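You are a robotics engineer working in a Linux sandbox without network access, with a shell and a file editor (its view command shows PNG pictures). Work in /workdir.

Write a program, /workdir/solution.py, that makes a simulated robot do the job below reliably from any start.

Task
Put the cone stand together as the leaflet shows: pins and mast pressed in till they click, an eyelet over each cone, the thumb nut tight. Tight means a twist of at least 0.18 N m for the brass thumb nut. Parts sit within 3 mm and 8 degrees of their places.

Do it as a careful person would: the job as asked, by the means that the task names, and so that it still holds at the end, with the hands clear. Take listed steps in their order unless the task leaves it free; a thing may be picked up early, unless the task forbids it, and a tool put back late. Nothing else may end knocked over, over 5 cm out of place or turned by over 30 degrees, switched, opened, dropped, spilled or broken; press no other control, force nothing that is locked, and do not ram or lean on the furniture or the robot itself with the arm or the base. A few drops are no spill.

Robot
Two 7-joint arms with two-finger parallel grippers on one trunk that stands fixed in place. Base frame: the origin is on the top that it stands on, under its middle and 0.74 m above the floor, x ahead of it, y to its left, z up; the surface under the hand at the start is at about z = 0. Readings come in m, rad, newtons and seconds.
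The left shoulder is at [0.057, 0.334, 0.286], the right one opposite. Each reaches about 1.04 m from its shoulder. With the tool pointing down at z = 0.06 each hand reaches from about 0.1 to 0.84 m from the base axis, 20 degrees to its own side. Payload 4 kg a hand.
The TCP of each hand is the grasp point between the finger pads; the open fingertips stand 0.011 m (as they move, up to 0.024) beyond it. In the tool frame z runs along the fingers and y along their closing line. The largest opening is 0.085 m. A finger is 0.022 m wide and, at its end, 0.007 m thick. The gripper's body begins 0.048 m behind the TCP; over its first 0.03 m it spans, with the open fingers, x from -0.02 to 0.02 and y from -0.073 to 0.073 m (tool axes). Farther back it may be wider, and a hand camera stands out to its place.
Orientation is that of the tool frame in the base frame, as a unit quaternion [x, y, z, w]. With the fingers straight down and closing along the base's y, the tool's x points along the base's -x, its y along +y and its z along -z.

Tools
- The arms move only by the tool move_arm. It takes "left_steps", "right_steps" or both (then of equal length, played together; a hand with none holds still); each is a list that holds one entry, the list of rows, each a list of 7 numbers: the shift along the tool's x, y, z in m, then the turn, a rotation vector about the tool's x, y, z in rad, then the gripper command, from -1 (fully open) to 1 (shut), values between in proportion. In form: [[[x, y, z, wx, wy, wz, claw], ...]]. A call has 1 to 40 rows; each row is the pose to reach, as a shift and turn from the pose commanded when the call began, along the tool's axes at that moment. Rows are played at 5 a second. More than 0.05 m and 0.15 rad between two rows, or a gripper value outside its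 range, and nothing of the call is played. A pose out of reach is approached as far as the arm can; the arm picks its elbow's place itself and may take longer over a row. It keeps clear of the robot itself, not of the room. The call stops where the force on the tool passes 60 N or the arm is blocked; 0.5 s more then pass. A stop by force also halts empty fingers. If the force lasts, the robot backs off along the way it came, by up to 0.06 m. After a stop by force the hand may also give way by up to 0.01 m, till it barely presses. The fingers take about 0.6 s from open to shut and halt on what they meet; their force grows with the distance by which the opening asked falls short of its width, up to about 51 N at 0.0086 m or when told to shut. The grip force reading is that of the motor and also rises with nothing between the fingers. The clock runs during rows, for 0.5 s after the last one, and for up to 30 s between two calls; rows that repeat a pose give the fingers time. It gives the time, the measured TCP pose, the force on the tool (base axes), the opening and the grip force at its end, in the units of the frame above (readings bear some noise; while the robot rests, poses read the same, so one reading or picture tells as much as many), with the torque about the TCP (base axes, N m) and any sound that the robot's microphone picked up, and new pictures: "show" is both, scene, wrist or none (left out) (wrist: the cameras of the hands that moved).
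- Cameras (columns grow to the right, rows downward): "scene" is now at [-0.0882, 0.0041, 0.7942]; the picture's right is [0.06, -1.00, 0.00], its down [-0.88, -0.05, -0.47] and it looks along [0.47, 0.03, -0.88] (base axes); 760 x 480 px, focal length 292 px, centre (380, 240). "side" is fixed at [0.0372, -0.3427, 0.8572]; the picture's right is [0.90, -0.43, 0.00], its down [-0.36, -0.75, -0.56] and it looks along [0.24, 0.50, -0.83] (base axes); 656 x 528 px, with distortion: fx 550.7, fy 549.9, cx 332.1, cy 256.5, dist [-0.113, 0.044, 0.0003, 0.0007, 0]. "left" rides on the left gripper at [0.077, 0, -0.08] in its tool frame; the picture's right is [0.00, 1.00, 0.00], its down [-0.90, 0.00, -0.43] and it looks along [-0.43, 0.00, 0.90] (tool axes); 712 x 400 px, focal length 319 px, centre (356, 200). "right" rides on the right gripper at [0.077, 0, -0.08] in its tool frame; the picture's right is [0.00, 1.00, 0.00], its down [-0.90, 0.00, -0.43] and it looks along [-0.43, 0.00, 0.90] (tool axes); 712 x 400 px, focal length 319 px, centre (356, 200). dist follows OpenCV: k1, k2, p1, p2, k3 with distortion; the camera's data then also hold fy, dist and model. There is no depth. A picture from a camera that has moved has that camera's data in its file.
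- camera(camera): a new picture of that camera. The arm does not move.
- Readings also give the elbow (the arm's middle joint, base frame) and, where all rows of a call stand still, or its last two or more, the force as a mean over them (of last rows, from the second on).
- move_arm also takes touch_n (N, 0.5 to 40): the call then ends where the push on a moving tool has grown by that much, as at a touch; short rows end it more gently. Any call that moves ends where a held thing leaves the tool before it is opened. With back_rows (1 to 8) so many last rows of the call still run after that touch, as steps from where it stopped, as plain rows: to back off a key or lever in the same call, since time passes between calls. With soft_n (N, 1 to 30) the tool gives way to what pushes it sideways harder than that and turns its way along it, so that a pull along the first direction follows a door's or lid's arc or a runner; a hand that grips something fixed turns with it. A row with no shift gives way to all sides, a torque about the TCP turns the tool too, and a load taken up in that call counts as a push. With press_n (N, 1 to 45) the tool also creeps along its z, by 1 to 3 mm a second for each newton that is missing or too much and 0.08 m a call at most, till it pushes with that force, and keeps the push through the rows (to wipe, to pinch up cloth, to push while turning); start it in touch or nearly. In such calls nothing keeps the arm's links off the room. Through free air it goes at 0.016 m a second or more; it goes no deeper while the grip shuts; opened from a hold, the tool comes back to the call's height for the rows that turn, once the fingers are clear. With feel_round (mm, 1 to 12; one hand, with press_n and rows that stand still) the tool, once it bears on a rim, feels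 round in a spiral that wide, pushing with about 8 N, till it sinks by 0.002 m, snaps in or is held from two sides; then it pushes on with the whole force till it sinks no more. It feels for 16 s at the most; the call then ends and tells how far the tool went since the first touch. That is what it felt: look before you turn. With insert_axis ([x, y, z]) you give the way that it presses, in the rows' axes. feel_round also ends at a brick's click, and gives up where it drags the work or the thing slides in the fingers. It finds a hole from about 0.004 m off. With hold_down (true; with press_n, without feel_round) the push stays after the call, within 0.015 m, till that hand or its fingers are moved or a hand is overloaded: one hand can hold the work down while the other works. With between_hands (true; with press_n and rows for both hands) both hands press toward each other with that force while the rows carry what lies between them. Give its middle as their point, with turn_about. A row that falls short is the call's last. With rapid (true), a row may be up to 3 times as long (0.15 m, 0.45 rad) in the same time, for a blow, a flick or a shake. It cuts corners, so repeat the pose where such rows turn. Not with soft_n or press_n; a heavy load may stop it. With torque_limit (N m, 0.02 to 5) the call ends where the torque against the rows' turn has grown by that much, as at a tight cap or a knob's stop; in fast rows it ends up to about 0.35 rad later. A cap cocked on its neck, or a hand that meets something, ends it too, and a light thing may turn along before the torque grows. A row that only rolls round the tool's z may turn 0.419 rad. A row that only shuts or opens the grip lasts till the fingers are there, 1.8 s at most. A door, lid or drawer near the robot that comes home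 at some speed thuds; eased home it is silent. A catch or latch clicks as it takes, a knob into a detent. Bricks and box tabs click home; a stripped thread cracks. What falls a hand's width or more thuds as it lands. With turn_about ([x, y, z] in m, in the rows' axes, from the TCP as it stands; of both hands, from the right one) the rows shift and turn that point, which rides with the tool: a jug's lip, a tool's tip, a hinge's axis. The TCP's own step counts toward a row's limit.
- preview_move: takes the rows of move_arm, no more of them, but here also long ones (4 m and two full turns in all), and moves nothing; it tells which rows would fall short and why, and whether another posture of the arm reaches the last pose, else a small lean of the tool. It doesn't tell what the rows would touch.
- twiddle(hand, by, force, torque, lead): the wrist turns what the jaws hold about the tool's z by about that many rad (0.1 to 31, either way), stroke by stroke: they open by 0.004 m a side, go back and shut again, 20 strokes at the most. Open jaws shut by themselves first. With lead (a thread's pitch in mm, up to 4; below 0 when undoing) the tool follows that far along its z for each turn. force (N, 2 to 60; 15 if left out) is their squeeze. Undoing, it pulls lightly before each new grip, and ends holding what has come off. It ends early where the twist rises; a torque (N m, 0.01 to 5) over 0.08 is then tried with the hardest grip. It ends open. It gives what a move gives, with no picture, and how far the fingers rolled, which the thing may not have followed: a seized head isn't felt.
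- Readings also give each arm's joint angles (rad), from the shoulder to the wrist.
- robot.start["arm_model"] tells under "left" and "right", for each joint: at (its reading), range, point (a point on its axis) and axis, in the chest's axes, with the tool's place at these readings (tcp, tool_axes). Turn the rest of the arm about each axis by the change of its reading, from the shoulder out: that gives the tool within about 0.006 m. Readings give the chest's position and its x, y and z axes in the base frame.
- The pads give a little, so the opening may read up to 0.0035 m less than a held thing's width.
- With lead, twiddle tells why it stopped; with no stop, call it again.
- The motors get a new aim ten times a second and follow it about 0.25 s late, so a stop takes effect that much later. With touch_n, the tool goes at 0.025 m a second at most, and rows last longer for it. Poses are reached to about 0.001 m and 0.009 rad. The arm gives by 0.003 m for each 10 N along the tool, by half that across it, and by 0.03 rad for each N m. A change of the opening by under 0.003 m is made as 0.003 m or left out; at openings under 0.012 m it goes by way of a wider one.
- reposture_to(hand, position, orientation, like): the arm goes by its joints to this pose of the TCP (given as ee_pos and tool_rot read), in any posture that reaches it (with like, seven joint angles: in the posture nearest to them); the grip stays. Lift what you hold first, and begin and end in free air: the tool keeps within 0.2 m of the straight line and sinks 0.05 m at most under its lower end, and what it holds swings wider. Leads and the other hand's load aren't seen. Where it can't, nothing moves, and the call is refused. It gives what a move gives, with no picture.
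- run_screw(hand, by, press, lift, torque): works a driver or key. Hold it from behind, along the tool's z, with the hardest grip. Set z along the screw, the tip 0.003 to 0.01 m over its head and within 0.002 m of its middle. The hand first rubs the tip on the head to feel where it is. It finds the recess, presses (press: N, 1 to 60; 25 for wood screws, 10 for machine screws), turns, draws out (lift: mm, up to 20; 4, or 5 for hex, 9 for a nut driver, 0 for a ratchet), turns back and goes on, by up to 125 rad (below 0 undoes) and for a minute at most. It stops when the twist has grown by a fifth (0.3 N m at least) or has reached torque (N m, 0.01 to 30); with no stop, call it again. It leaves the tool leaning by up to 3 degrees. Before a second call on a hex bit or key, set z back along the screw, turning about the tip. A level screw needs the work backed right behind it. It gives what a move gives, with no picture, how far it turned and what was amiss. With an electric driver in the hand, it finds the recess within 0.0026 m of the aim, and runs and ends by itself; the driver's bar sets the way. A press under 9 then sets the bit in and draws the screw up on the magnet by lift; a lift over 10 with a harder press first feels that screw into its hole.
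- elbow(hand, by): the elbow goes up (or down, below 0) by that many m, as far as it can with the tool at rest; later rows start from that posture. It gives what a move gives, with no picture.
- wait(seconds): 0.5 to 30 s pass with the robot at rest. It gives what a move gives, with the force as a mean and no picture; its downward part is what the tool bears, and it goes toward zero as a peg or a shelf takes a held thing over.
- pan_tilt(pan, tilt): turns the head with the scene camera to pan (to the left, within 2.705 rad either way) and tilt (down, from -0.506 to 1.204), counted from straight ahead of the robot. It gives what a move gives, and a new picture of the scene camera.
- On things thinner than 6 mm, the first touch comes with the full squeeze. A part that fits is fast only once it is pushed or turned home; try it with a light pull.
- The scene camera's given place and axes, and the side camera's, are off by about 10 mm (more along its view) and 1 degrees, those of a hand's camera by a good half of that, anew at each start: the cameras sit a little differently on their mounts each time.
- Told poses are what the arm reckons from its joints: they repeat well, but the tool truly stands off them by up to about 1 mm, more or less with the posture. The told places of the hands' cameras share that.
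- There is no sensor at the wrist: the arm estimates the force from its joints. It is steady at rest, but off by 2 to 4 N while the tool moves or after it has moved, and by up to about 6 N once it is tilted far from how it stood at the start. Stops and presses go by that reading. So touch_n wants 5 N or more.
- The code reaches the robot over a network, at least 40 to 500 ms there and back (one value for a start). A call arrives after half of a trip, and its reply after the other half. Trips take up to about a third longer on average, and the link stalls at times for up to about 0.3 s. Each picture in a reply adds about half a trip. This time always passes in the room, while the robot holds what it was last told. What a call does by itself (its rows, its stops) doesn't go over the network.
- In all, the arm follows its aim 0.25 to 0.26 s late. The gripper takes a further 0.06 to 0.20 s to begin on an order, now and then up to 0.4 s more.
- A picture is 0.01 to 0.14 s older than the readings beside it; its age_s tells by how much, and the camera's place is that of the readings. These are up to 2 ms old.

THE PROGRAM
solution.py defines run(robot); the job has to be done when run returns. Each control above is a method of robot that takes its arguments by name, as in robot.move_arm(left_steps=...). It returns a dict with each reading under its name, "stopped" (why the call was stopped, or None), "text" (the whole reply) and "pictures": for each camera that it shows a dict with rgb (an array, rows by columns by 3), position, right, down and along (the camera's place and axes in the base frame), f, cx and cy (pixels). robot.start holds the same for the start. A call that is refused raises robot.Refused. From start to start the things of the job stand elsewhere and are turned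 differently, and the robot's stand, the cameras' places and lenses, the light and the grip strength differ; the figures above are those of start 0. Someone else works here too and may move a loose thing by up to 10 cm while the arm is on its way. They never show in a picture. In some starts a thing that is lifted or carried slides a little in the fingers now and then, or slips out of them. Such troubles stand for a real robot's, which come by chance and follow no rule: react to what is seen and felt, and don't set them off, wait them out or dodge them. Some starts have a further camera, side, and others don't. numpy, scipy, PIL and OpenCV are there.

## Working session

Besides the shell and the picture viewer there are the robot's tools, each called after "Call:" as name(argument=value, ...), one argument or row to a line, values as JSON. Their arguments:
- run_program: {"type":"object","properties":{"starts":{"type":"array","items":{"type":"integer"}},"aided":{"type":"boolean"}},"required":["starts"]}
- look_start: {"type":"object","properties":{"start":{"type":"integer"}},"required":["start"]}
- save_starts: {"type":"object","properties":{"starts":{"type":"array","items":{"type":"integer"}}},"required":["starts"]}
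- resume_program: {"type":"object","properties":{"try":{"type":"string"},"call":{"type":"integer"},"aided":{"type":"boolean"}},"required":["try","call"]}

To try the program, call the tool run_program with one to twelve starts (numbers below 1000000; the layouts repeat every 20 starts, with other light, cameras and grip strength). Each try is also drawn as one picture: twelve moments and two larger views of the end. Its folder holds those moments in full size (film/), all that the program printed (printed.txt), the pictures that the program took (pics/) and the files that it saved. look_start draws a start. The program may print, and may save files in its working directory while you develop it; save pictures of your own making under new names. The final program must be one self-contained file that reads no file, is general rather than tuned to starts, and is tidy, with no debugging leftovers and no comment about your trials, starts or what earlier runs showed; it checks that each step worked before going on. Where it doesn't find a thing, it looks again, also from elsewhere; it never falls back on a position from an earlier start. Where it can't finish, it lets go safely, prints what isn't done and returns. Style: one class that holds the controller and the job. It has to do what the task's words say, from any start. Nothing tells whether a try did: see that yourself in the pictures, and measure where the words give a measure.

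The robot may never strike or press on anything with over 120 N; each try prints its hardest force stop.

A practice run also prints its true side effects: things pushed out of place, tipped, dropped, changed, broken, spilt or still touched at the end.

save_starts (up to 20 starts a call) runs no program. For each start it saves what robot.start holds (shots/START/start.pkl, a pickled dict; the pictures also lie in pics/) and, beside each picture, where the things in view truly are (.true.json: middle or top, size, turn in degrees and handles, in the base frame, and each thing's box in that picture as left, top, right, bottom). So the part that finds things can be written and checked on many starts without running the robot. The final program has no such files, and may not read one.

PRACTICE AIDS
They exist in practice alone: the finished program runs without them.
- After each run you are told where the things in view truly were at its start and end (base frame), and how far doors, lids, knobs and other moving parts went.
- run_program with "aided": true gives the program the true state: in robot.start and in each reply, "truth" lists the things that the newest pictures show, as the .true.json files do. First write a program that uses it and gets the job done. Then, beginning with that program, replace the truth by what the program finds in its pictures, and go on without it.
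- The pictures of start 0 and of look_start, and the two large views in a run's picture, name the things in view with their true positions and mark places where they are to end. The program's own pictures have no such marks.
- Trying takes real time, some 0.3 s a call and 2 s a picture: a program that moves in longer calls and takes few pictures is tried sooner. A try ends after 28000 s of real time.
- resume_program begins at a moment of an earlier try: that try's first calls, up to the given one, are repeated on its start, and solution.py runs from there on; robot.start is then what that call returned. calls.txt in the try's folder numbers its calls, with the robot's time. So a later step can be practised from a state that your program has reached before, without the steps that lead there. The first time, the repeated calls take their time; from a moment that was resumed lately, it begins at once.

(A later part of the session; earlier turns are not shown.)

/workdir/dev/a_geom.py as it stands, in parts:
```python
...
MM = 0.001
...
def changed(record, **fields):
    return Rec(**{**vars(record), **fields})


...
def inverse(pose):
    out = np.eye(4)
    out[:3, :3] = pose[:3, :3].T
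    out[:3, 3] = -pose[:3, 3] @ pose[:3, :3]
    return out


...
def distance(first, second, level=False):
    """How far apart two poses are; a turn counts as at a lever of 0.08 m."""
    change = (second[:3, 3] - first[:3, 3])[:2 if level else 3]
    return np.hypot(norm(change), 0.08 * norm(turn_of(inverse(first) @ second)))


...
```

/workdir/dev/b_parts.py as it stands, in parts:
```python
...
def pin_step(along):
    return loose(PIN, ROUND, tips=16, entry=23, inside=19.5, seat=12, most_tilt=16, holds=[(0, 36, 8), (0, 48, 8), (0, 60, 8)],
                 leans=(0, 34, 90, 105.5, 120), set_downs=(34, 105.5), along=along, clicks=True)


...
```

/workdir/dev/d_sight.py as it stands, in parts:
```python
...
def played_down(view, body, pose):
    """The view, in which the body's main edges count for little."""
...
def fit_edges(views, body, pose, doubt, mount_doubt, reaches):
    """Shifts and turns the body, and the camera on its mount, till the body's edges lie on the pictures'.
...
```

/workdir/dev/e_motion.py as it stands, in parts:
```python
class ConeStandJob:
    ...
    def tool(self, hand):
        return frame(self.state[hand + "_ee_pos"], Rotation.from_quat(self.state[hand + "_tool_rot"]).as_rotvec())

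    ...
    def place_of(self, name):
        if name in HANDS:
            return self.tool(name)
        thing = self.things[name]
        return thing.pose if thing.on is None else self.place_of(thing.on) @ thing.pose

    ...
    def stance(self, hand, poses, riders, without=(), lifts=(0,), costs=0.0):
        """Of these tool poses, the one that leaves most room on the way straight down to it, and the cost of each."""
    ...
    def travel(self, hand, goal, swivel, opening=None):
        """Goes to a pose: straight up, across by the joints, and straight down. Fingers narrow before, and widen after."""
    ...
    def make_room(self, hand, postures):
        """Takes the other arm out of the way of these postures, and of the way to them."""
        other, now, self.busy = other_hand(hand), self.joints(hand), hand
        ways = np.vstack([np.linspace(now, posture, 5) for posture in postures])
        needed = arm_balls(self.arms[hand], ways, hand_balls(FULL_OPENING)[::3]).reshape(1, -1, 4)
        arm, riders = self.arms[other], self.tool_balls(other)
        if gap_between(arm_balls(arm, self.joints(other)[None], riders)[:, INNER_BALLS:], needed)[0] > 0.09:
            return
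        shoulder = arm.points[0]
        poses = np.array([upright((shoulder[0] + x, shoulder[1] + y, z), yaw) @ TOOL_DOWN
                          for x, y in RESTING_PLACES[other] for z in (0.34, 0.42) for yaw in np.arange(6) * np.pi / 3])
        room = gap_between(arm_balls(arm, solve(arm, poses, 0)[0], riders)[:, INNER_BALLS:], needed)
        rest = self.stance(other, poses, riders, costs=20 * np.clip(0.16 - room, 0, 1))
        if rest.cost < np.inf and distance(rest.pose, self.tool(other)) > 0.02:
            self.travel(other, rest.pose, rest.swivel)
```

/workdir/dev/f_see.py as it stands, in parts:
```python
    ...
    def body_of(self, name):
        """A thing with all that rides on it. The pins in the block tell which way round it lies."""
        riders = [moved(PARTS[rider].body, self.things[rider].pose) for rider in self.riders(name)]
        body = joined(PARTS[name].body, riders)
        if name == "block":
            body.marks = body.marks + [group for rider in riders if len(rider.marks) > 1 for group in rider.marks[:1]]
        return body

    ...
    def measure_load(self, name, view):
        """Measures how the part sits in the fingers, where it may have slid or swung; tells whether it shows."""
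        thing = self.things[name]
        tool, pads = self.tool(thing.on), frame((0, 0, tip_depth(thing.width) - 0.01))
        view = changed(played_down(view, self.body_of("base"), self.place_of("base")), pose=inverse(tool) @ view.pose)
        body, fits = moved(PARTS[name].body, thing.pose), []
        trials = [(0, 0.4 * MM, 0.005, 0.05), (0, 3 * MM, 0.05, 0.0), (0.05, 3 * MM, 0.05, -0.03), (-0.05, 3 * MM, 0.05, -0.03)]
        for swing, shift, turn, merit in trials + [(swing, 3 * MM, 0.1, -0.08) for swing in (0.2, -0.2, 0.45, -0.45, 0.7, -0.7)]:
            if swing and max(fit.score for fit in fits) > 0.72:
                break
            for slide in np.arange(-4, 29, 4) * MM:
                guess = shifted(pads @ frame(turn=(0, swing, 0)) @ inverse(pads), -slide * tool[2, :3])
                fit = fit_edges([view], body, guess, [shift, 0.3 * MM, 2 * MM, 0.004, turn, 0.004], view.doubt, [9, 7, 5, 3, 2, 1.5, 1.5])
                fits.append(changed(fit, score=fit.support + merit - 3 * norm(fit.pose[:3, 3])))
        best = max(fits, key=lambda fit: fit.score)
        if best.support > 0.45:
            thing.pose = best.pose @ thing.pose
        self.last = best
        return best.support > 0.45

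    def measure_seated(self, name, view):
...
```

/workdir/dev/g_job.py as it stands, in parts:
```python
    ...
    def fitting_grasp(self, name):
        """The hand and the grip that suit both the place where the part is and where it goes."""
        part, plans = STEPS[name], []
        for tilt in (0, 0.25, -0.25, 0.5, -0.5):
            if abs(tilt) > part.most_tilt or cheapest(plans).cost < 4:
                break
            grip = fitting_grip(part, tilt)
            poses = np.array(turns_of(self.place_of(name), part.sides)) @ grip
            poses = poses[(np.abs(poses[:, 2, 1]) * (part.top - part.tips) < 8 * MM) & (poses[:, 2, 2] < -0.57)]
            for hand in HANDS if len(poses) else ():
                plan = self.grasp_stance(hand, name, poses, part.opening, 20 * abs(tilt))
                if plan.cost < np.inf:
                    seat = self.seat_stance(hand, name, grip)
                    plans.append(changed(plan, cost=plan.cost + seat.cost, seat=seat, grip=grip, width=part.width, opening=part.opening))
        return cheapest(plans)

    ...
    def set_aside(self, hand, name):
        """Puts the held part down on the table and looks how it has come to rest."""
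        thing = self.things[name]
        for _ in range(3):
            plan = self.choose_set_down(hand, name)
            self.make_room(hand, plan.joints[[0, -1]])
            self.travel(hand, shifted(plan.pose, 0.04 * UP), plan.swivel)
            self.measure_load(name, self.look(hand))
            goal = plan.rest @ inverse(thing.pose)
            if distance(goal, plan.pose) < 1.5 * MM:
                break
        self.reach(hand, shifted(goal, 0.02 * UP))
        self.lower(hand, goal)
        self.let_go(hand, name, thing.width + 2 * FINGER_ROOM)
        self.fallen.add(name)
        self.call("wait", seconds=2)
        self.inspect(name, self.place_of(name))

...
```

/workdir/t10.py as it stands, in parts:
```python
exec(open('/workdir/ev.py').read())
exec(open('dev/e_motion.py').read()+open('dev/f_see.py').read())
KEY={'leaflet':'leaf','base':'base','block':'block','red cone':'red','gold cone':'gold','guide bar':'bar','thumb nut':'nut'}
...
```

```bash
cd /workdir && cat b4.py && python3 - <<'EOF'
import re
def sub(path, old, new):
    s=open(path).read(); assert s.count(old)==1,(path,old,s.count(old)); open(path,'w').write(s.replace(old,new))
sub('dev/b_parts.py','seat=12, most_tilt=16,','seat=12, most_tilt=32,')
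sub('dev/g_job.py','for tilt in (0, 0.25, -0.25, 0.5, -0.5):','for tilt in (0, 0.25, -0.25, 0.4, -0.4, 0.5, -0.5):')
sub('dev/f_see.py','''        view = changed(played_down(view, self.body_of("base"), self.place_of("base")), pose=inverse(tool) @ view.pose)
''','''        plain, view = [changed(each, pose=inverse(tool) @ view.pose)
                       for each in (view, played_down(view, self.body_of("base"), self.place_of("base")))]
''')
sub('dev/f_see.py','''        if best.support > 0.45:
            thing.pose = best.pose @ thing.pose
        self.last = best
        return best.support > 0.45
''','''        shows = fit_edges([changed(plain, pose=plain.pose @ best.mount)], body, best.pose, np.zeros(6), np.zeros(6), [1.5]).support > 0.45
        if shows:
            thing.pose = best.pose @ thing.pose
        return shows
''')
sub('dev/e_motion.py','''        rest = self.stance(other, poses, riders, costs=20 * np.clip(0.16 - room, 0, 1))
        if rest.cost < np.inf and distance(rest.pose, self.tool(other)) > 0.02:
            self.travel(other, rest.pose, rest.swivel)
''','''        for _ in range(3):
            rest = self.stance(other, poses, riders, costs=20 * np.clip(0.16 - room, 0, 1))
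            with suppress(RuntimeError):
                if rest.cost < np.inf and distance(rest.pose, self.tool(other)) > 0.02:
                    self.travel(other, rest.pose, rest.swivel)
                return
''')
sub('dev/g_job.py','''            if distance(goal, plan.pose) < 1.5 * MM:
                break
        self.reach''','''            if distance(goal, plan.pose) < 2.5 * MM:
                break
        self.reach''')
EOF
./mk.sh dev
```

```text
exec(open('b1.py').read().split("if __name__")[0])
import glob,collections
R=collections.defaultdict(list)
if 'plain' in sys.argv: played_down=lambda v,b,p:v
for run in sorted(glob.glob('runs/01[13]_*')):
    j=setup(run);prev=None
    for f in files(run):
        s=pickle.load(open(f,'rb'))
        if not s['tag'].endswith('line_up/look'): prev=None;continue
        name=[k for k,t in s['things'].items() if t['on']==s['camera']][0]
        if not any(a in name for a in sys.argv[1].split(',')): continue
        s=load(f);v=at2(j,s);j.things[name].width=STEPS[name].width
        if prev is not None: j.things[name].pose=prev
        j.sight('base',v,.1)
        j.measure_load(name,v);b=j.last;prev=j.things[name].pose
        t=min([t for t in s['truth'] if KEY[name] in t['name']],key=lambda t:norm(j.place_of(name)[:3,3]-t['centre']))
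        e=(carry(j.place_of(name),STEPS[name].body.middle)-t['centre'])*1e3@j.tool(s['camera'])[:3,:3]
        R[name.split()[-1]].append((b.support,*e,np.degrees(lean(j.place_of(name))),t['tilt'],b.pose[2,3]*1e3,f[5:].replace('start','').replace('.pkl','')))
for k,v in R.items():
    v.sort();a=np.array([x[:7] for x in v]);print(k,len(v),'sup',np.percentile(a[:,0],[0,10,50]),'ex rms/max',np.sqrt((a[:,1]**2).mean()).round(2),np.abs(a[:,1]).max().round(1),'ez',np.sqrt((a[:,3]**2).mean()).round(2),np.abs(a[:,3]).max().round(1))
    for x in [x for x in v if abs(x[1])>1.5 or abs(x[3])>2 or x[0]<.5][:12]: print('   ',np.round(x[:7],2),x[7])
1756 ../solution.py
```

Call:
run_program(
  starts=[3,0,5,19,1,2,4,6],
  aided=true,
)

```text
start 3: the program ran to its end; ended at 643 s after 216 calls; force stops 0; side effects: none; picture: runs/014_start3/film.png
truly, at the start (base frame, m): cone stand base middle [0.296, 0.057, 0.018], turned 159.0 degrees; red thread cone middle [0.383, -0.228, 0.033], turned 2.0 degrees; gold thread cone middle [0.268, -0.126, 0.033], turned 73.0 degrees; thread guide bar middle [0.372, -0.062, 0.005], turned -168.0 degrees; spool pin middle [0.295, 0.246, 0.057], turned 97.0 degrees; spool pin middle [0.349, 0.253, 0.057], turned 97.0 degrees; square mast middle [0.404, 0.26, 0.101], turned -83.0 degrees; brass thumb nut middle [0.318, -0.341, 0.009], turned 83.0 degrees; blue large triangle patch middle [0.506, 0.54, 0.01], turned -88.0 degrees; blue large triangle patch middle [0.426, 0.52, 0.01], turned -88.0 degrees; cone stand leaflet middle [0.576, 0.017, 0.133], turned -86.0 degrees; yellow large triangle patch middle [0.341, 0.55, 0.01], turned -93.0 degrees; parts block middle [0.349, 0.253, 0.016], turned 7.0 degrees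; yellow large triangle patch middle [0.426, 0.65, 0.01], turned -93.0 degrees; red small triangle patch middle [0.261, 0.496, 0.01], turned -90.0 degrees; red small triangle patch middle [0.261, 0.581, 0.01], turned -90.0 degrees
truly, at the end (base frame, m): cone stand base middle [0.296, 0.057, 0.018], turned 159.0 degrees; red thread cone middle [0.244, 0.077, 0.059], turned -113.0 degrees; gold thread cone middle [0.347, 0.038, 0.059], turned 145.0 degrees; thread guide bar middle [0.296, 0.057, 0.186], turned -21.0 degrees; spool pin middle [0.244, 0.077, 0.048], turned -21.0 degrees; spool pin middle [0.347, 0.038, 0.048], turned 54.0 degrees; square mast middle [0.296, 0.057, 0.104], turned -111.0 degrees; brass thumb nut middle [0.296, 0.057, 0.199], turned 117.0 degrees; parts block middle [0.349, 0.253, 0.016], turned 7.0 degrees; cone stand leaflet middle [0.576, 0.017, 0.133], turned -86.0 degrees; blue large triangle patch middle [0.426, 0.52, 0.01], turned -88.0 degrees; red small triangle patch middle [0.261, 0.496, 0.01], turned -90.0 degrees; yellow large triangle patch middle [0.341, 0.55, 0.01], turned -93.0 degrees; blue large triangle patch middle [0.506, 0.54, 0.01], turned -88.0 degrees; red small triangle patch middle [0.261, 0.581, 0.01], turned -90.0 degrees
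The cone stand is put together. [216]

start 0: the program ran to its end; ended at 631 s after 230 calls; force stops 0; side effects: none; picture: runs/014_start0/film.png
truly, at the start (base frame, m): cone stand base middle [0.24, 0.018, 0.018], turned -131.0 degrees; red thread cone middle [0.245, 0.225, 0.033], turned -58.0 degrees; gold thread cone middle [0.421, -0.011, 0.033], turned 49.0 degrees; thread guide bar middle [0.203, -0.183, 0.005], turned -88.0 degrees; spool pin middle [0.334, 0.151, 0.057], turned 66.0 degrees; spool pin middle [0.384, 0.128, 0.057], turned 66.0 degrees; square mast middle [0.434, 0.106, 0.101], turned -114.0 degrees; brass thumb nut middle [0.317, -0.04, 0.009], turned -104.0 degrees; cone stand leaflet middle [0.467, -0.156, 0.133], turned -135.0 degrees; red small triangle patch middle [0.571, 0.414, 0.01], turned -135.0 degrees; parts block middle [0.384, 0.128, 0.016], turned -24.0 degrees; yellow large triangle patch middle [0.665, 0.395, 0.01], turned -138.0 degrees; blue large triangle patch middle [0.704, 0.314, 0.01], turned -133.0 degrees; red small triangle patch middle [0.631, 0.474, 0.01], turned -135.0 degrees; blue large triangle patch middle [0.775, 0.272, 0.01], turned -133.0 degrees; red small triangle patch middle [0.691, 0.534, 0.01], turned -135.0 degrees
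truly, at the end (base frame, m): cone stand base middle [0.24, 0.018, 0.018], turned -131.0 degrees; red thread cone middle [0.204, -0.023, 0.059], turned -159.0 degrees; gold thread cone middle [0.277, 0.059, 0.059], turned 143.0 degrees; thread guide bar middle [0.24, 0.018, 0.186], turned -132.0 degrees; spool pin middle [0.204, -0.023, 0.048], turned 33.0 degrees; spool pin middle [0.276, 0.059, 0.048], turned 49.0 degrees; square mast middle [0.24, 0.018, 0.104], turned -131.0 degrees; brass thumb nut middle [0.24, 0.018, 0.199], turned -19.0 degrees; parts block middle [0.384, 0.127, 0.016], turned -24.0 degrees; cone stand leaflet middle [0.467, -0.156, 0.133], turned -135.0 degrees
The cone stand is put together. [230]

start 5: the program ran to its end; ended at 1543 s after 499 calls; force stops 0; side effects: none; picture: runs/014_start5/film.png
truly, at the start (base frame, m): cone stand base middle [0.313, -0.356, 0.018], turned -91.0 degrees; red thread cone middle [0.449, -0.401, 0.033], turned -151.0 degrees; gold thread cone middle [0.422, -0.514, 0.033], turned -4.0 degrees; thread guide bar middle [0.233, -0.638, 0.005], turned -134.0 degrees; spool pin middle [0.373, -0.184, 0.057], turned 99.0 degrees; spool pin middle [0.427, -0.175, 0.057], turned 99.0 degrees; square mast middle [0.481, -0.166, 0.101], turned -81.0 degrees; brass thumb nut middle [0.488, -0.55, 0.009], turned -137.0 degrees; cone stand leaflet middle [0.641, -0.33, 0.133], turned -90.0 degrees; parts block middle [0.427, -0.175, 0.016], turned 9.0 degrees; blue large triangle patch middle [0.476, 0.17, 0.01], turned -88.0 degrees; blue large triangle patch middle [0.556, 0.19, 0.01], turned -88.0 degrees; yellow large triangle patch middle [0.391, 0.2, 0.01], turned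 -93.0 degrees; red small triangle patch middle [0.311, 0.146, 0.01], turned -90.0 degrees
truly, at the end (base frame, m): cone stand base middle [0.313, -0.356, 0.018], turned -91.0 degrees; red thread cone middle [0.314, -0.3, 0.059], turned 64.0 degrees; gold thread cone middle [0.312, -0.412, 0.059], turned 153.0 degrees; thread guide bar middle [0.233, -0.638, 0.005], turned -134.0 degrees; spool pin middle [0.314, -0.301, 0.048], turned 90.0 degrees; spool pin middle [0.312, -0.411, 0.048], turned -15.0 degrees; square mast middle [0.36, -0.342, 0.03], turned -57.0 degrees; brass thumb nut middle [0.488, -0.55, 0.009], turned -137.0 degrees; red small triangle patch middle [0.396, 0.316, 0.01], turned -90.0 degrees; red small triangle patch middle [0.311, 0.316, 0.01], turned -90.0 degrees; yellow large triangle patch middle [0.476, 0.3, 0.01], turned -93.0 degrees; red small triangle patch middle [0.311, 0.231, 0.01], turned -90.0 degrees; yellow large triangle patch middle [0.391, 0.2, 0.01], turned -93.0 degrees; green square patch middle [0.209, 0.377, 0.01], turned -87.0 degrees
Mast: the mast slipped out of the fingers. [127]
Giving up: the mast isn't to be seen. [498]
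Not fitted: mast, guide bar, thumb nut. [499]

start 19: the program ran to its end; ended at 594 s after 198 calls; force stops 0; side effects: none; picture: runs/014_start19/film.png
truly, at the start (base frame, m): cone stand base middle [0.231, 0.053, 0.018], turned -86.0 degrees; red thread cone middle [0.406, 0.131, 0.033], turned 5.0 degrees; gold thread cone middle [0.459, -0.221, 0.033], turned 92.0 degrees; thread guide bar middle [0.403, -0.121, 0.005], turned -57.0 degrees; spool pin middle [0.256, 0.237, 0.057], turned 88.0 degrees; spool pin middle [0.311, 0.235, 0.057], turned 88.0 degrees; square mast middle [0.366, 0.233, 0.101], turned -92.0 degrees; brass thumb nut middle [0.538, -0.252, 0.009], turned -169.0 degrees; cone stand leaflet middle [0.586, 0.031, 0.133], turned -92.0 degrees; parts block middle [0.311, 0.235, 0.016], turned -2.0 degrees; blue large triangle patch middle [0.426, 0.52, 0.01], turned -88.0 degrees; blue large triangle patch middle [0.506, 0.54, 0.01], turned -88.0 degrees; yellow large triangle patch middle [0.341, 0.55, 0.01], turned -93.0 degrees; red small triangle patch middle [0.26, 0.497, 0.01], turned -90.0 degrees
truly, at the end (base frame, m): cone stand base middle [0.232, 0.053, 0.018], turned -86.0 degrees; red thread cone middle [0.228, 0.108, 0.059], turned -143.0 degrees; gold thread cone middle [0.236, -0.001, 0.059], turned -93.0 degrees; thread guide bar middle [0.232, 0.053, 0.186], turned -86.0 degrees; spool pin middle [0.227, 0.108, 0.048], turned 83.0 degrees; spool pin middle [0.236, -0.002, 0.048], turned 64.0 degrees; square mast middle [0.232, 0.053, 0.104], turned -86.0 degrees; brass thumb nut middle [0.232, 0.053, 0.199], turned 162.0 degrees; parts block middle [0.311, 0.235, 0.016], turned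 -2.0 degrees; red small triangle patch middle [0.26, 0.582, 0.01], turned -90.0 degrees; red small triangle patch middle [0.26, 0.497, 0.01], turned -90.0 degrees; cone stand leaflet middle [0.586, 0.031, 0.133], turned -92.0 degrees; red small triangle patch middle [0.26, 0.667, 0.01], turned -90.0 degrees; green square patch middle [0.159, 0.727, 0.01], turned -87.0 degrees; yellow large triangle patch middle [0.341, 0.55, 0.01], turned -93.0 degrees
The cone stand is put together. [198]

start 1: the program ran to its end; ended at 701 s after 322 calls; force stops 0; side effects: none; picture: runs/014_start1/film.png
truly, at the start (base frame, m): cone stand base middle [0.283, 0.036, 0.018], turned 78.0 degrees; red thread cone middle [0.002, -0.211, 0.033], turned 20.0 degrees; gold thread cone middle [0.102, -0.131, 0.033], turned 6.0 degrees; thread guide bar middle [0.103, 0.119, 0.005], turned 53.0 degrees; spool pin middle [0.395, 0.238, 0.057], turned 29.0 degrees; spool pin middle [0.422, 0.19, 0.057], turned 29.0 degrees; square mast middle [0.448, 0.142, 0.101], turned -151.0 degrees; brass thumb nut middle [0.148, 0.256, 0.009], turned 77.0 degrees; cone stand leaflet middle [0.48, -0.08, 0.133], turned -136.0 degrees; parts block middle [0.422, 0.19, 0.016], turned -61.0 degrees; red small triangle patch middle [0.535, 0.45, 0.01], turned -135.0 degrees; blue large triangle patch middle [0.669, 0.349, 0.01], turned -133.0 degrees; yellow large triangle patch middle [0.63, 0.431, 0.01], turned -138.0 degrees
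truly, at the end (base frame, m): cone stand base middle [0.283, 0.035, 0.018], turned 78.0 degrees; red thread cone middle [0.272, -0.019, 0.059], turned -72.0 degrees; gold thread cone middle [0.295, 0.089, 0.059], turned -128.0 degrees; thread guide bar middle [0.283, 0.036, 0.186], turned 78.0 degrees; spool pin middle [0.272, -0.018, 0.048], turned -30.0 degrees; spool pin middle [0.294, 0.089, 0.048], turned -147.0 degrees; square mast middle [0.283, 0.035, 0.104], turned 168.0 degrees; brass thumb nut middle [0.304, 0.425, 0.009], turned -34.0 degrees; red small triangle patch middle [0.535, 0.45, 0.01], turned -135.0 degrees; parts block middle [0.421, 0.19, 0.016], turned -61.0 degrees; red small triangle patch middle [0.595, 0.51, 0.01], turned -135.0 degrees; yellow large triangle patch middle [0.63, 0.431, 0.01], turned -138.0 degrees; cone stand leaflet middle [0.48, -0.08, 0.133], turned -136.0 degrees; blue large triangle patch middle [0.669, 0.349, 0.01], turned -133.0 degrees; red small triangle patch middle [0.656, 0.57, 0.01], turned -135.0 degrees; green square patch middle [0.627, 0.684, 0.01], turned -132.0 degrees
Thumb nut: the thumb nut slipped out of the fingers. [188]
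Thumb nut: the left arm didn't get through. [219]
Thumb nut: the left arm didn't get through. [223]
Thumb nut: the left arm didn't get through. [227]
Thumb nut: the left arm didn't get through. [231]
Thumb nut: the thumb nut slipped out of the fingers. [284]
Thumb nut: the left arm didn't get through. [308]
Thumb nut: the left arm didn't get through. [312]
Giving up: the thumb nut couldn't be fitted. [312]
Not fitted: thumb nut. [322]

start 2: the program ran to its end; ended at 571 s after 194 calls; force stops 0; side effects: none; picture: runs/014_start2/film.png
truly, at the start (base frame, m): cone stand base middle [0.203, 0.161, 0.018], turned 130.0 degrees; red thread cone middle [0.343, 0.034, 0.033], turned -15.0 degrees; gold thread cone middle [0.411, -0.215, 0.033], turned -29.0 degrees; thread guide bar middle [0.485, 0.033, 0.005], turned -71.0 degrees; spool pin middle [0.383, 0.247, 0.057], turned 95.0 degrees; spool pin middle [0.437, 0.252, 0.057], turned 95.0 degrees; square mast middle [0.492, 0.257, 0.101], turned -85.0 degrees; brass thumb nut middle [0.308, -0.155, 0.009], turned 174.0 degrees; blue large triangle patch middle [0.476, 0.57, 0.01], turned -88.0 degrees; parts block middle [0.437, 0.252, 0.016], turned 5.0 degrees; cone stand leaflet middle [0.648, 0.048, 0.133], turned -90.0 degrees; blue large triangle patch middle [0.556, 0.59, 0.01], turned -88.0 degrees; yellow large triangle patch middle [0.391, 0.6, 0.01], turned -93.0 degrees; red small triangle patch middle [0.311, 0.546, 0.01], turned -90.0 degrees; red small triangle patch middle [0.311, 0.631, 0.01], turned -90.0 degrees; yellow large triangle patch middle [0.476, 0.7, 0.01], turned -93.0 degrees
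truly, at the end (base frame, m): cone stand base middle [0.203, 0.161, 0.018], turned 129.0 degrees; red thread cone middle [0.168, 0.204, 0.059], turned 126.0 degrees; gold thread cone middle [0.238, 0.119, 0.059], turned -159.0 degrees; thread guide bar middle [0.203, 0.161, 0.186], turned -51.0 degrees; spool pin middle [0.168, 0.203, 0.048], turned 114.0 degrees; spool pin middle [0.238, 0.118, 0.048], turned 99.0 degrees; square mast middle [0.203, 0.161, 0.104], turned -141.0 degrees; brass thumb nut middle [0.203, 0.161, 0.199], turned 131.0 degrees; parts block middle [0.437, 0.252, 0.016], turned 5.0 degrees; red small triangle patch middle [0.311, 0.546, 0.01], turned -90.0 degrees; yellow large triangle patch middle [0.391, 0.6, 0.01], turned -93.0 degrees; red small triangle patch middle [0.311, 0.631, 0.01], turned -90.0 degrees
The cone stand is put together. [194]

start 4: the program ran to its end; ended at 701 s after 322 calls; force stops 0; side effects: none; picture: runs/014_start4/film.png
truly, at the start (base frame, m): cone stand base middle [0.328, 0.104, 0.018], turned -135.0 degrees; red thread cone middle [0.103, 0.079, 0.033], turned 54.0 degrees; gold thread cone middle [0.277, -0.035, 0.033], turned 51.0 degrees; thread guide bar middle [0.42, 0.05, 0.005], turned -117.0 degrees; spool pin middle [0.444, 0.268, 0.057], turned 29.0 degrees; spool pin middle [0.471, 0.22, 0.057], turned 29.0 degrees; square mast middle [0.497, 0.172, 0.101], turned -151.0 degrees; brass thumb nut middle [0.257, 0.163, 0.009], turned -46.0 degrees; cone stand leaflet middle [0.527, -0.049, 0.133], turned -134.0 degrees; red small triangle patch middle [0.606, 0.45, 0.01], turned -135.0 degrees; parts block middle [0.471, 0.22, 0.016], turned -61.0 degrees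; red small triangle patch middle [0.666, 0.51, 0.01], turned -135.0 degrees; yellow large triangle patch middle [0.701, 0.431, 0.01], turned -138.0 degrees; blue large triangle patch middle [0.74, 0.349, 0.01], turned -133.0 degrees; red small triangle patch middle [0.726, 0.57, 0.01], turned -135.0 degrees; red small triangle patch middle [0.786, 0.51, 0.01], turned -135.0 degrees
truly, at the end (base frame, m): cone stand base middle [0.328, 0.104, 0.018], turned -135.0 degrees; red thread cone middle [0.288, 0.065, 0.059], turned 22.0 degrees; gold thread cone middle [0.367, 0.142, 0.059], turned -146.0 degrees; thread guide bar middle [0.328, 0.104, 0.186], turned -135.0 degrees; spool pin middle [0.288, 0.066, 0.048], turned -15.0 degrees; spool pin middle [0.367, 0.143, 0.048], turned 179.0 degrees; square mast middle [0.328, 0.104, 0.104], turned -135.0 degrees; brass thumb nut middle [-0.078, 0.147, 0.013], turned -90.0 degrees; cone stand leaflet middle [0.527, -0.049, 0.133], turned -134.0 degrees
Red cone: the red cone slipped out of the fingers. [76]
Thumb nut: the thumb nut slipped out of the fingers. [201]
Thumb nut: the right hand has no free way. [279]
Thumb nut: the left arm didn't get through. [294]
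Thumb nut: the left arm didn't get through. [298]
Thumb nut: the left arm didn't get through. [302]
Thumb nut: the left arm didn't get through. [306]
Thumb nut: the left arm didn't get through. [310]
Thumb nut: the left arm didn't get through. [314]
Giving up: the thumb nut couldn't be fitted. [314]
Not fitted: thumb nut. [322]

start 6: the program ran to its end; ended at 699 s after 251 calls; force stops 0; side effects: none; picture: runs/014_start6/film.png
truly, at the start (base frame, m): cone stand base middle [0.244, -0.137, 0.018], turned 105.0 degrees; red thread cone middle [0.473, -0.495, 0.033], turned 49.0 degrees; gold thread cone middle [0.374, -0.185, 0.033], turned -106.0 degrees; thread guide bar middle [0.258, -0.311, 0.005], turned 1.0 degrees; spool pin middle [0.296, 0.074, 0.057], turned 82.0 degrees; spool pin middle [0.35, 0.066, 0.057], turned 82.0 degrees; square mast middle [0.405, 0.059, 0.101], turned -98.0 degrees; brass thumb nut middle [0.418, -0.408, 0.009], turned 39.0 degrees; parts block middle [0.35, 0.066, 0.016], turned -8.0 degrees; cone stand leaflet middle [0.59, -0.208, 0.133], turned -93.0 degrees; blue large triangle patch middle [0.506, 0.34, 0.01], turned -88.0 degrees; blue large triangle patch middle [0.426, 0.32, 0.01], turned -88.0 degrees; yellow large triangle patch middle [0.341, 0.35, 0.01], turned -93.0 degrees; red small triangle patch middle [0.261, 0.296, 0.01], turned -90.0 degrees
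truly, at the end (base frame, m): cone stand base middle [0.244, -0.138, 0.018], turned 105.0 degrees; red thread cone middle [0.231, -0.085, 0.059], turned 92.0 degrees; gold thread cone middle [0.259, -0.19, 0.059], turned 32.0 degrees; thread guide bar middle [0.244, -0.138, 0.186], turned -76.0 degrees; spool pin middle [0.23, -0.085, 0.048], turned 105.0 degrees; spool pin middle [0.259, -0.191, 0.048], turned 75.0 degrees; square mast middle [0.244, -0.138, 0.104], turned -75.0 degrees; brass thumb nut middle [0.244, -0.138, 0.199], turned -77.0 degrees; yellow large triangle patch middle [0.341, 0.35, 0.01], turned -93.0 degrees; blue large triangle patch middle [0.426, 0.32, 0.01], turned -88.0 degrees; red small triangle patch middle [0.261, 0.381, 0.01], turned -90.0 degrees; red small triangle patch middle [0.261, 0.296, 0.01], turned -90.0 degrees; yellow large triangle patch middle [0.426, 0.45, 0.01], turned -93.0 degrees; red small triangle patch middle [0.346, 0.466, 0.01], turned -90.0 degrees; blue large triangle patch middle [0.506, 0.34, 0.01], turned -88.0 degrees; red small triangle patch middle [0.261, 0.466, 0.01], turned -90.0 degrees
Guide bar: the guide bar slipped out of the fingers. [157]
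Thumb nut: the thumb nut slipped out of the fingers. [206]
The cone stand is put together. [251]
```

```bash
cd /workdir && sed -n '/^18[0-9] /,/^23[2-5] /p' runs/014_start1/log.txt | cut -c1-330 | head -80
```

```text
180 t 383 cpu 2.3 take/pick/close_in/travel/take_posture reposture_to r  [0.1507, 0.2536, 0.1486] w 0.0392 F [-1.6, -0.8, 0.0] dq 0.01 q [1.3, 0.8, 0.0, 1.3, -0.3, 1.0, -1.6] 
181 cpu 0.0 shot 40 right take/pick/close_in/look
182 t 385 cpu 0.1 take/pick/close_in/reach move_arm r  [0.1511, 0.2537, 0.0636] w 0.0392 F [-1.5, -0.1, 2.1]  
183 cpu 0.0 shot 41 right take/pick/close_in/look
184 t 387 cpu 0.1 take/pick/close_in/reach move_arm r  [0.151, 0.2538, 0.064] w 0.0392 F [-2.1, -0.4, 1.8]  
185 t 389 cpu 0.0 take/pick/lower move_arm r {'touch_n': 10} [0.1501, 0.2537, 0.0284] w 0.0392 F [-1.3, 0.2, 1.7]  
186 t 391 cpu 0.0 take/pick/set_fingers move_arm r  [0.1502, 0.2537, 0.0284] w 0.0252 F [-1.4, 0.1, 1.9]  
187 t 393 cpu 0.0 take/lift_out/rise move_arm r  [0.1503, 0.254, 0.0834] w 0.0252 F [-0.2, -0.1, -0.3]  
## choose_set_down ('right', 'thumb nut') right cost 5.4 tool lean 17 cam -0.3 rest 0
188 t 395 cpu 1.3 take/set_aside/travel/reach move_arm r  [0.1503, 0.2544, 0.1134] w 0.0 F [0.4, 0.6, -0.1]  stopped in row 3 (right hand): the held thing left the tool; the commanded pose is now the measured one
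!! Thumb nut: the thumb nut slipped out of the fingers.
189 t 397 cpu 0.0 recover/rise move_arm r  [0.1502, 0.2545, 0.1537] w 0.0 F [-0.5, -0.7, -1.8]  
190 t 401 cpu 0.0 recover wait r  [0.1502, 0.2545, 0.1533] w 0.0 F [-0.4, -0.7, -1.8]  
191 t 404 cpu 0.8 lookouts/views_round/make_room/travel/take_posture reposture_to l  [0.2797, 0.4698, 0.4202] w 0.0338 F [3.6, -1.4, -0.7] dq 0.02 q [-0.6, -0.1, 0.0, 1.6, 0.0, 1.7, 0.6] 
192 t 407 cpu 0.1 find/lookouts/views_round/travel/reach move_arm r  [0.1501, 0.2544, 0.3435] w 0.0 F [-2.3, -0.9, -2.2]  
193 t 409 cpu 0.0 find/lookouts/views_round/travel/take_posture reposture_to r  [0.1894, 0.2315, 0.2796] w 0.0 F [-0.7, 1.0, 1.4] dq 0.01 q [1.3, 0.7, 0.0, 1.0, -0.0, 1.5, -1.9] 
194 t 411 cpu 0.0 find/lookouts/views_round/travel/set_fingers move_arm r  [0.1895, 0.2318, 0.2798] w 0.0853 F [-0.9, 0.1, 1.0]  
195 cpu 0.0 shot 42 right find/lookouts/views_round/look
## locate_fallen thumb nut views 1 score 0.77 at [188, 227, 13] lean 90
196 t 414 cpu 1.0 search/inspect/views_round/travel/take_posture reposture_to r  [0.2319, 0.2017, 0.1802] w 0.0853 F [-2.5, 0.2, 2.8] dq 0.01 q [1.3, 0.7, 0.0, 1.3, -0.0, 1.2, -1.8] 
197 cpu 0.0 shot 43 right find/search/inspect/views_round/look
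198 t 427 cpu 1.2 search/inspect/views_round/travel/take_posture reposture_to r  [0.1762, 0.1559, 0.2754] w 0.0853 F [-1.3, -0.1, 0.4] dq 0.02 q [1.3, 0.5, 0.0, 1.3, -0.0, 1.3, 2.3] 
199 t 429 cpu 0.0 search/inspect/views_round/travel/take_posture reposture_to r  [0.1445, 0.2015, 0.1594] w 0.0853 F [-1.1, -1.5, 0.6] dq 0.03 q [1.4, 0.7, -0.0, 1.4, 0.0, 1.1, 2.2] 
200 t 430 cpu 0.0 search/inspect/views_round/travel/reach move_arm r  [0.1443, 0.2015, 0.1298] w 0.0853 F [-0.5, 0.3, 2.1]  
201 cpu 0.0 shot 44 right find/search/inspect/views_round/look
202 t 433 cpu 1.1 search/inspect/views_round/travel/reach move_arm r  [0.1442, 0.2018, 0.16] w 0.0853 F [-0.8, 0.1, -1.0]  
203 t 437 cpu 0.0 search/inspect/views_round/travel/take_posture reposture_to r  [0.366, 0.1643, 0.1607] w 0.0853 F [-2.3, 0.4, 0.5] dq 0.00 q [1.0, 0.8, -0.0, 1.2, 0.0, 1.2, 1.0] 
204 t 442 cpu 0.0 search/inspect/views_round/travel/take_posture reposture_to r  [0.2135, 0.2701, 0.1601] w 0.0853 F [-0.9, -2.2, 0.7] dq 0.00 q [1.3, 0.9, -0.0, 1.0, 0.0, 1.3, -0.3] 
205 t 443 cpu 0.0 search/inspect/views_round/travel/reach move_arm r  [0.2136, 0.2701, 0.1296] w 0.0853 F [-1.4, -1.6, 1.5]  
206 cpu 0.0 shot 45 right find/search/inspect/views_round/look
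## locate_fallen thumb nut views 3 score 0.65 at [188, 230, 9] lean 180
## fitting_grasp ('thumb nut',) none
## turning_grasp ('thumb nut',) left cost 29.3 tool lean 54 cam 0.8 slant 126 tcp [-13.0, 0.0, -6.0]
207 t 448 cpu 3.2 take/pick/make_room/travel/reach move_arm r  [0.2135, 0.27, 0.1594] w 0.0853 F [-2.5, -0.5, 0.2]  
208 t 451 cpu 0.0 take/pick/make_room/travel/take_posture reposture_to r  [0.2792, -0.2103, 0.3402] w 0.0853 F [-0.4, 1.5, -0.4] dq 0.00 q [0.5, -0.1, -0.0, 1.9, 0.0, 1.4, 0.6] 
209 t 457 cpu 0.1 take/pick/close_in/travel/take_posture reposture_to l  [0.1951, 0.2415, 0.1437] w 0.0338 F [1.3, -1.8, -0.6] dq 0.02 q [-1.0, 0.8, -0.8, 2.3, -0.1, 0.9, 2.4] 
210 t 459 cpu 0.0 take/pick/close_in/travel/set_fingers move_arm l  [0.195, 0.2415, 0.1437] w 0.0389 F [2.3, -1.8, 0.9]  
211 cpu 0.0 shot 46 left take/pick/close_in/look
212 t 461 cpu 0.2 take/pick/close_in/reach move_arm l  [0.1947, 0.2409, 0.0587] w 0.0389 F [1.8, -2.1, -0.5]  
213 cpu 0.0 shot 47 left take/pick/close_in/look
214 t 464 cpu 0.2 take/pick/lower move_arm l {'touch_n': 10} [0.1945, 0.2409, 0.0238] w 0.0389 F [2.4, -3.3, 1.5]  
215 t 466 cpu 0.0 take/pick/set_fingers move_arm l  [0.1945, 0.241, 0.0239] w 0.0248 F [2.3, -3.1, 1.5]  
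216 t 468 cpu 0.0 take/lift_out/rise move_arm l  [0.1941, 0.2414, 0.0789] w 0.0248 F [1.4, -2.5, -2.9]  
## choose_set_down ('left', 'thumb nut') left cost 4.7 tool lean 36 cam -0.6 rest 90
217 t 469 cpu 0.6 take/set_aside/travel/reach move_arm l  [0.1946, 0.2416, 0.109] w 0.0248 F [1.4, -0.6, -1.5]  
218 reposture_to REFUSED it found no way there; nothing moved {'hand': 'left', 'position': [0.32320371397770153, 0.4611465672550293, 0.1281474227274484], 'like': [-0.099998602972728, 0.5962368289750017, 0.0, 1.9159275312262745, 0.3768855676619278, 1.1821723175254082, 0.38218068582946785], 'orientation': [0.9193407439024435, -0.2
219 t 470 cpu 0.0 take/set_aside/travel/take_posture reposture_to l  [0.1945, 0.2415, 0.1088] w 0.0248 F [1.4, -0.7, -1.4] dq 0.00 q [-1.0, 0.9, -0.7, 2.4, -0.1, 0.8, 2.4] 
!! Thumb nut: the left arm didn't get through.
220 cpu 0.0 shot 48 left recover/look
## measure_load thumb nut True slant 140.4 at [188, 231, 104] lean 165/180 err [-0.0, 0.8, 10.0]
221 t 473 cpu 0.5 recover/lift_out/rise move_arm l  [0.1944, 0.2418, 0.1635] w 0.0248 F [0.5, -1.0, -1.2]  
## choose_set_down ('left', 'thumb nut') left cost 5.1 tool lean 35 cam -0.6 rest 105
222 reposture_to REFUSED it found no way there; nothing moved {'hand': 'left', 'position': [0.3075572365659971, 0.472833602372921, 0.06663929297874562], 'like': [-1.0867465804670813, 0.6460938073180102, 0.0, 2.2245254359114863, -0.7577590796857105, 0.7921747633197782, -0.32314861187822874], 'orientation': [0.4772203146453122, 0.
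223 t 475 cpu 0.7 recover/set_aside/travel/take_posture reposture_to l  [0.1943, 0.2417, 0.1634] w 0.0248 F [0.4, -1.0, -1.2] dq 0.00 q [-1.1, 0.7, -0.9, 2.3, -0.2, 1.0, 2.4] 
!! Thumb nut: the left arm didn't get through.
224 cpu 0.0 shot 49 left recover/look
## measure_load thumb nut True slant 140.4 at [188, 231, 159] lean 165/180 err [-0.0, 0.2, 11.0]
225 t 477 cpu 0.2 recover/lift_out/rise move_arm l  [0.1944, 0.2419, 0.2178] w 0.0248 F [1.5, -1.1, -1.1]  
## choose_set_down ('left', 'thumb nut') left cost 5.2 tool lean 35 cam -0.6 rest 105
226 reposture_to REFUSED it found no way there; nothing moved {'hand': 'left', 'position': [0.31214199852036106, 0.4650573404724051, 0.09636311007002778], 'like': [0.056546480234155094, 0.5670041591662938, 0.0, 2.1954309578568934, 0.6835516519208991, 0.8767013684882281, 0.4151736985045753], 'orientation': [0.8244314421166081, -0
227 t 479 cpu 0.6 recover/set_aside/travel/take_posture reposture_to l  [0.1951, 0.2426, 0.2173] w 0.0248 F [2.1, -2.3, -1.3] dq 0.00 q [-1.2, 0.6, -1.0, 2.3, -0.3, 1.2, 2.4] 
!! Thumb nut: the left arm didn't get through.
228 cpu 0.0 shot 50 left recover/look
## measure_load thumb nut True slant 140.4 at [189, 232, 213] lean 165/180 err [-0.2, 1.0, 11.2]
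229 t 481 cpu 0.2 recover/lift_out/rise move_arm l  [0.1953, 0.2428, 0.272] w 0.0248 F [1.9, -2.3, -1.1]  
## choose_set_down ('left', 'thumb nut') left cost 5.2 tool lean 35 cam -0.6 rest 105
230 reposture_to REFUSED it found no way there; nothing moved {'hand': 'left', 'position': [0.309998455629345, 0.47286364927082053, 0.06641244924989197], 'like': [-0.9135439022063205, 0.7144169329312184, 0.0, 1.9925937841845283, -0.4353209008385668, 0.9938605699831795, -0.310960212643395], 'orientation': [0.6743050277160271, 0.6
231 t 483 cpu 0.7 recover/set_aside/travel/take_posture reposture_to l  [0.1952, 0.2428, 0.2719] w 0.0248 F [1.9, -2.3, -1.1] dq 0.00 q [-1.3, 0.4, -1.1, 2.2, -0.3, 1.4, 2.4] 
!! Thumb nut: the left arm didn't get through.
232 cpu 0.0 shot 51 left recover/look
```

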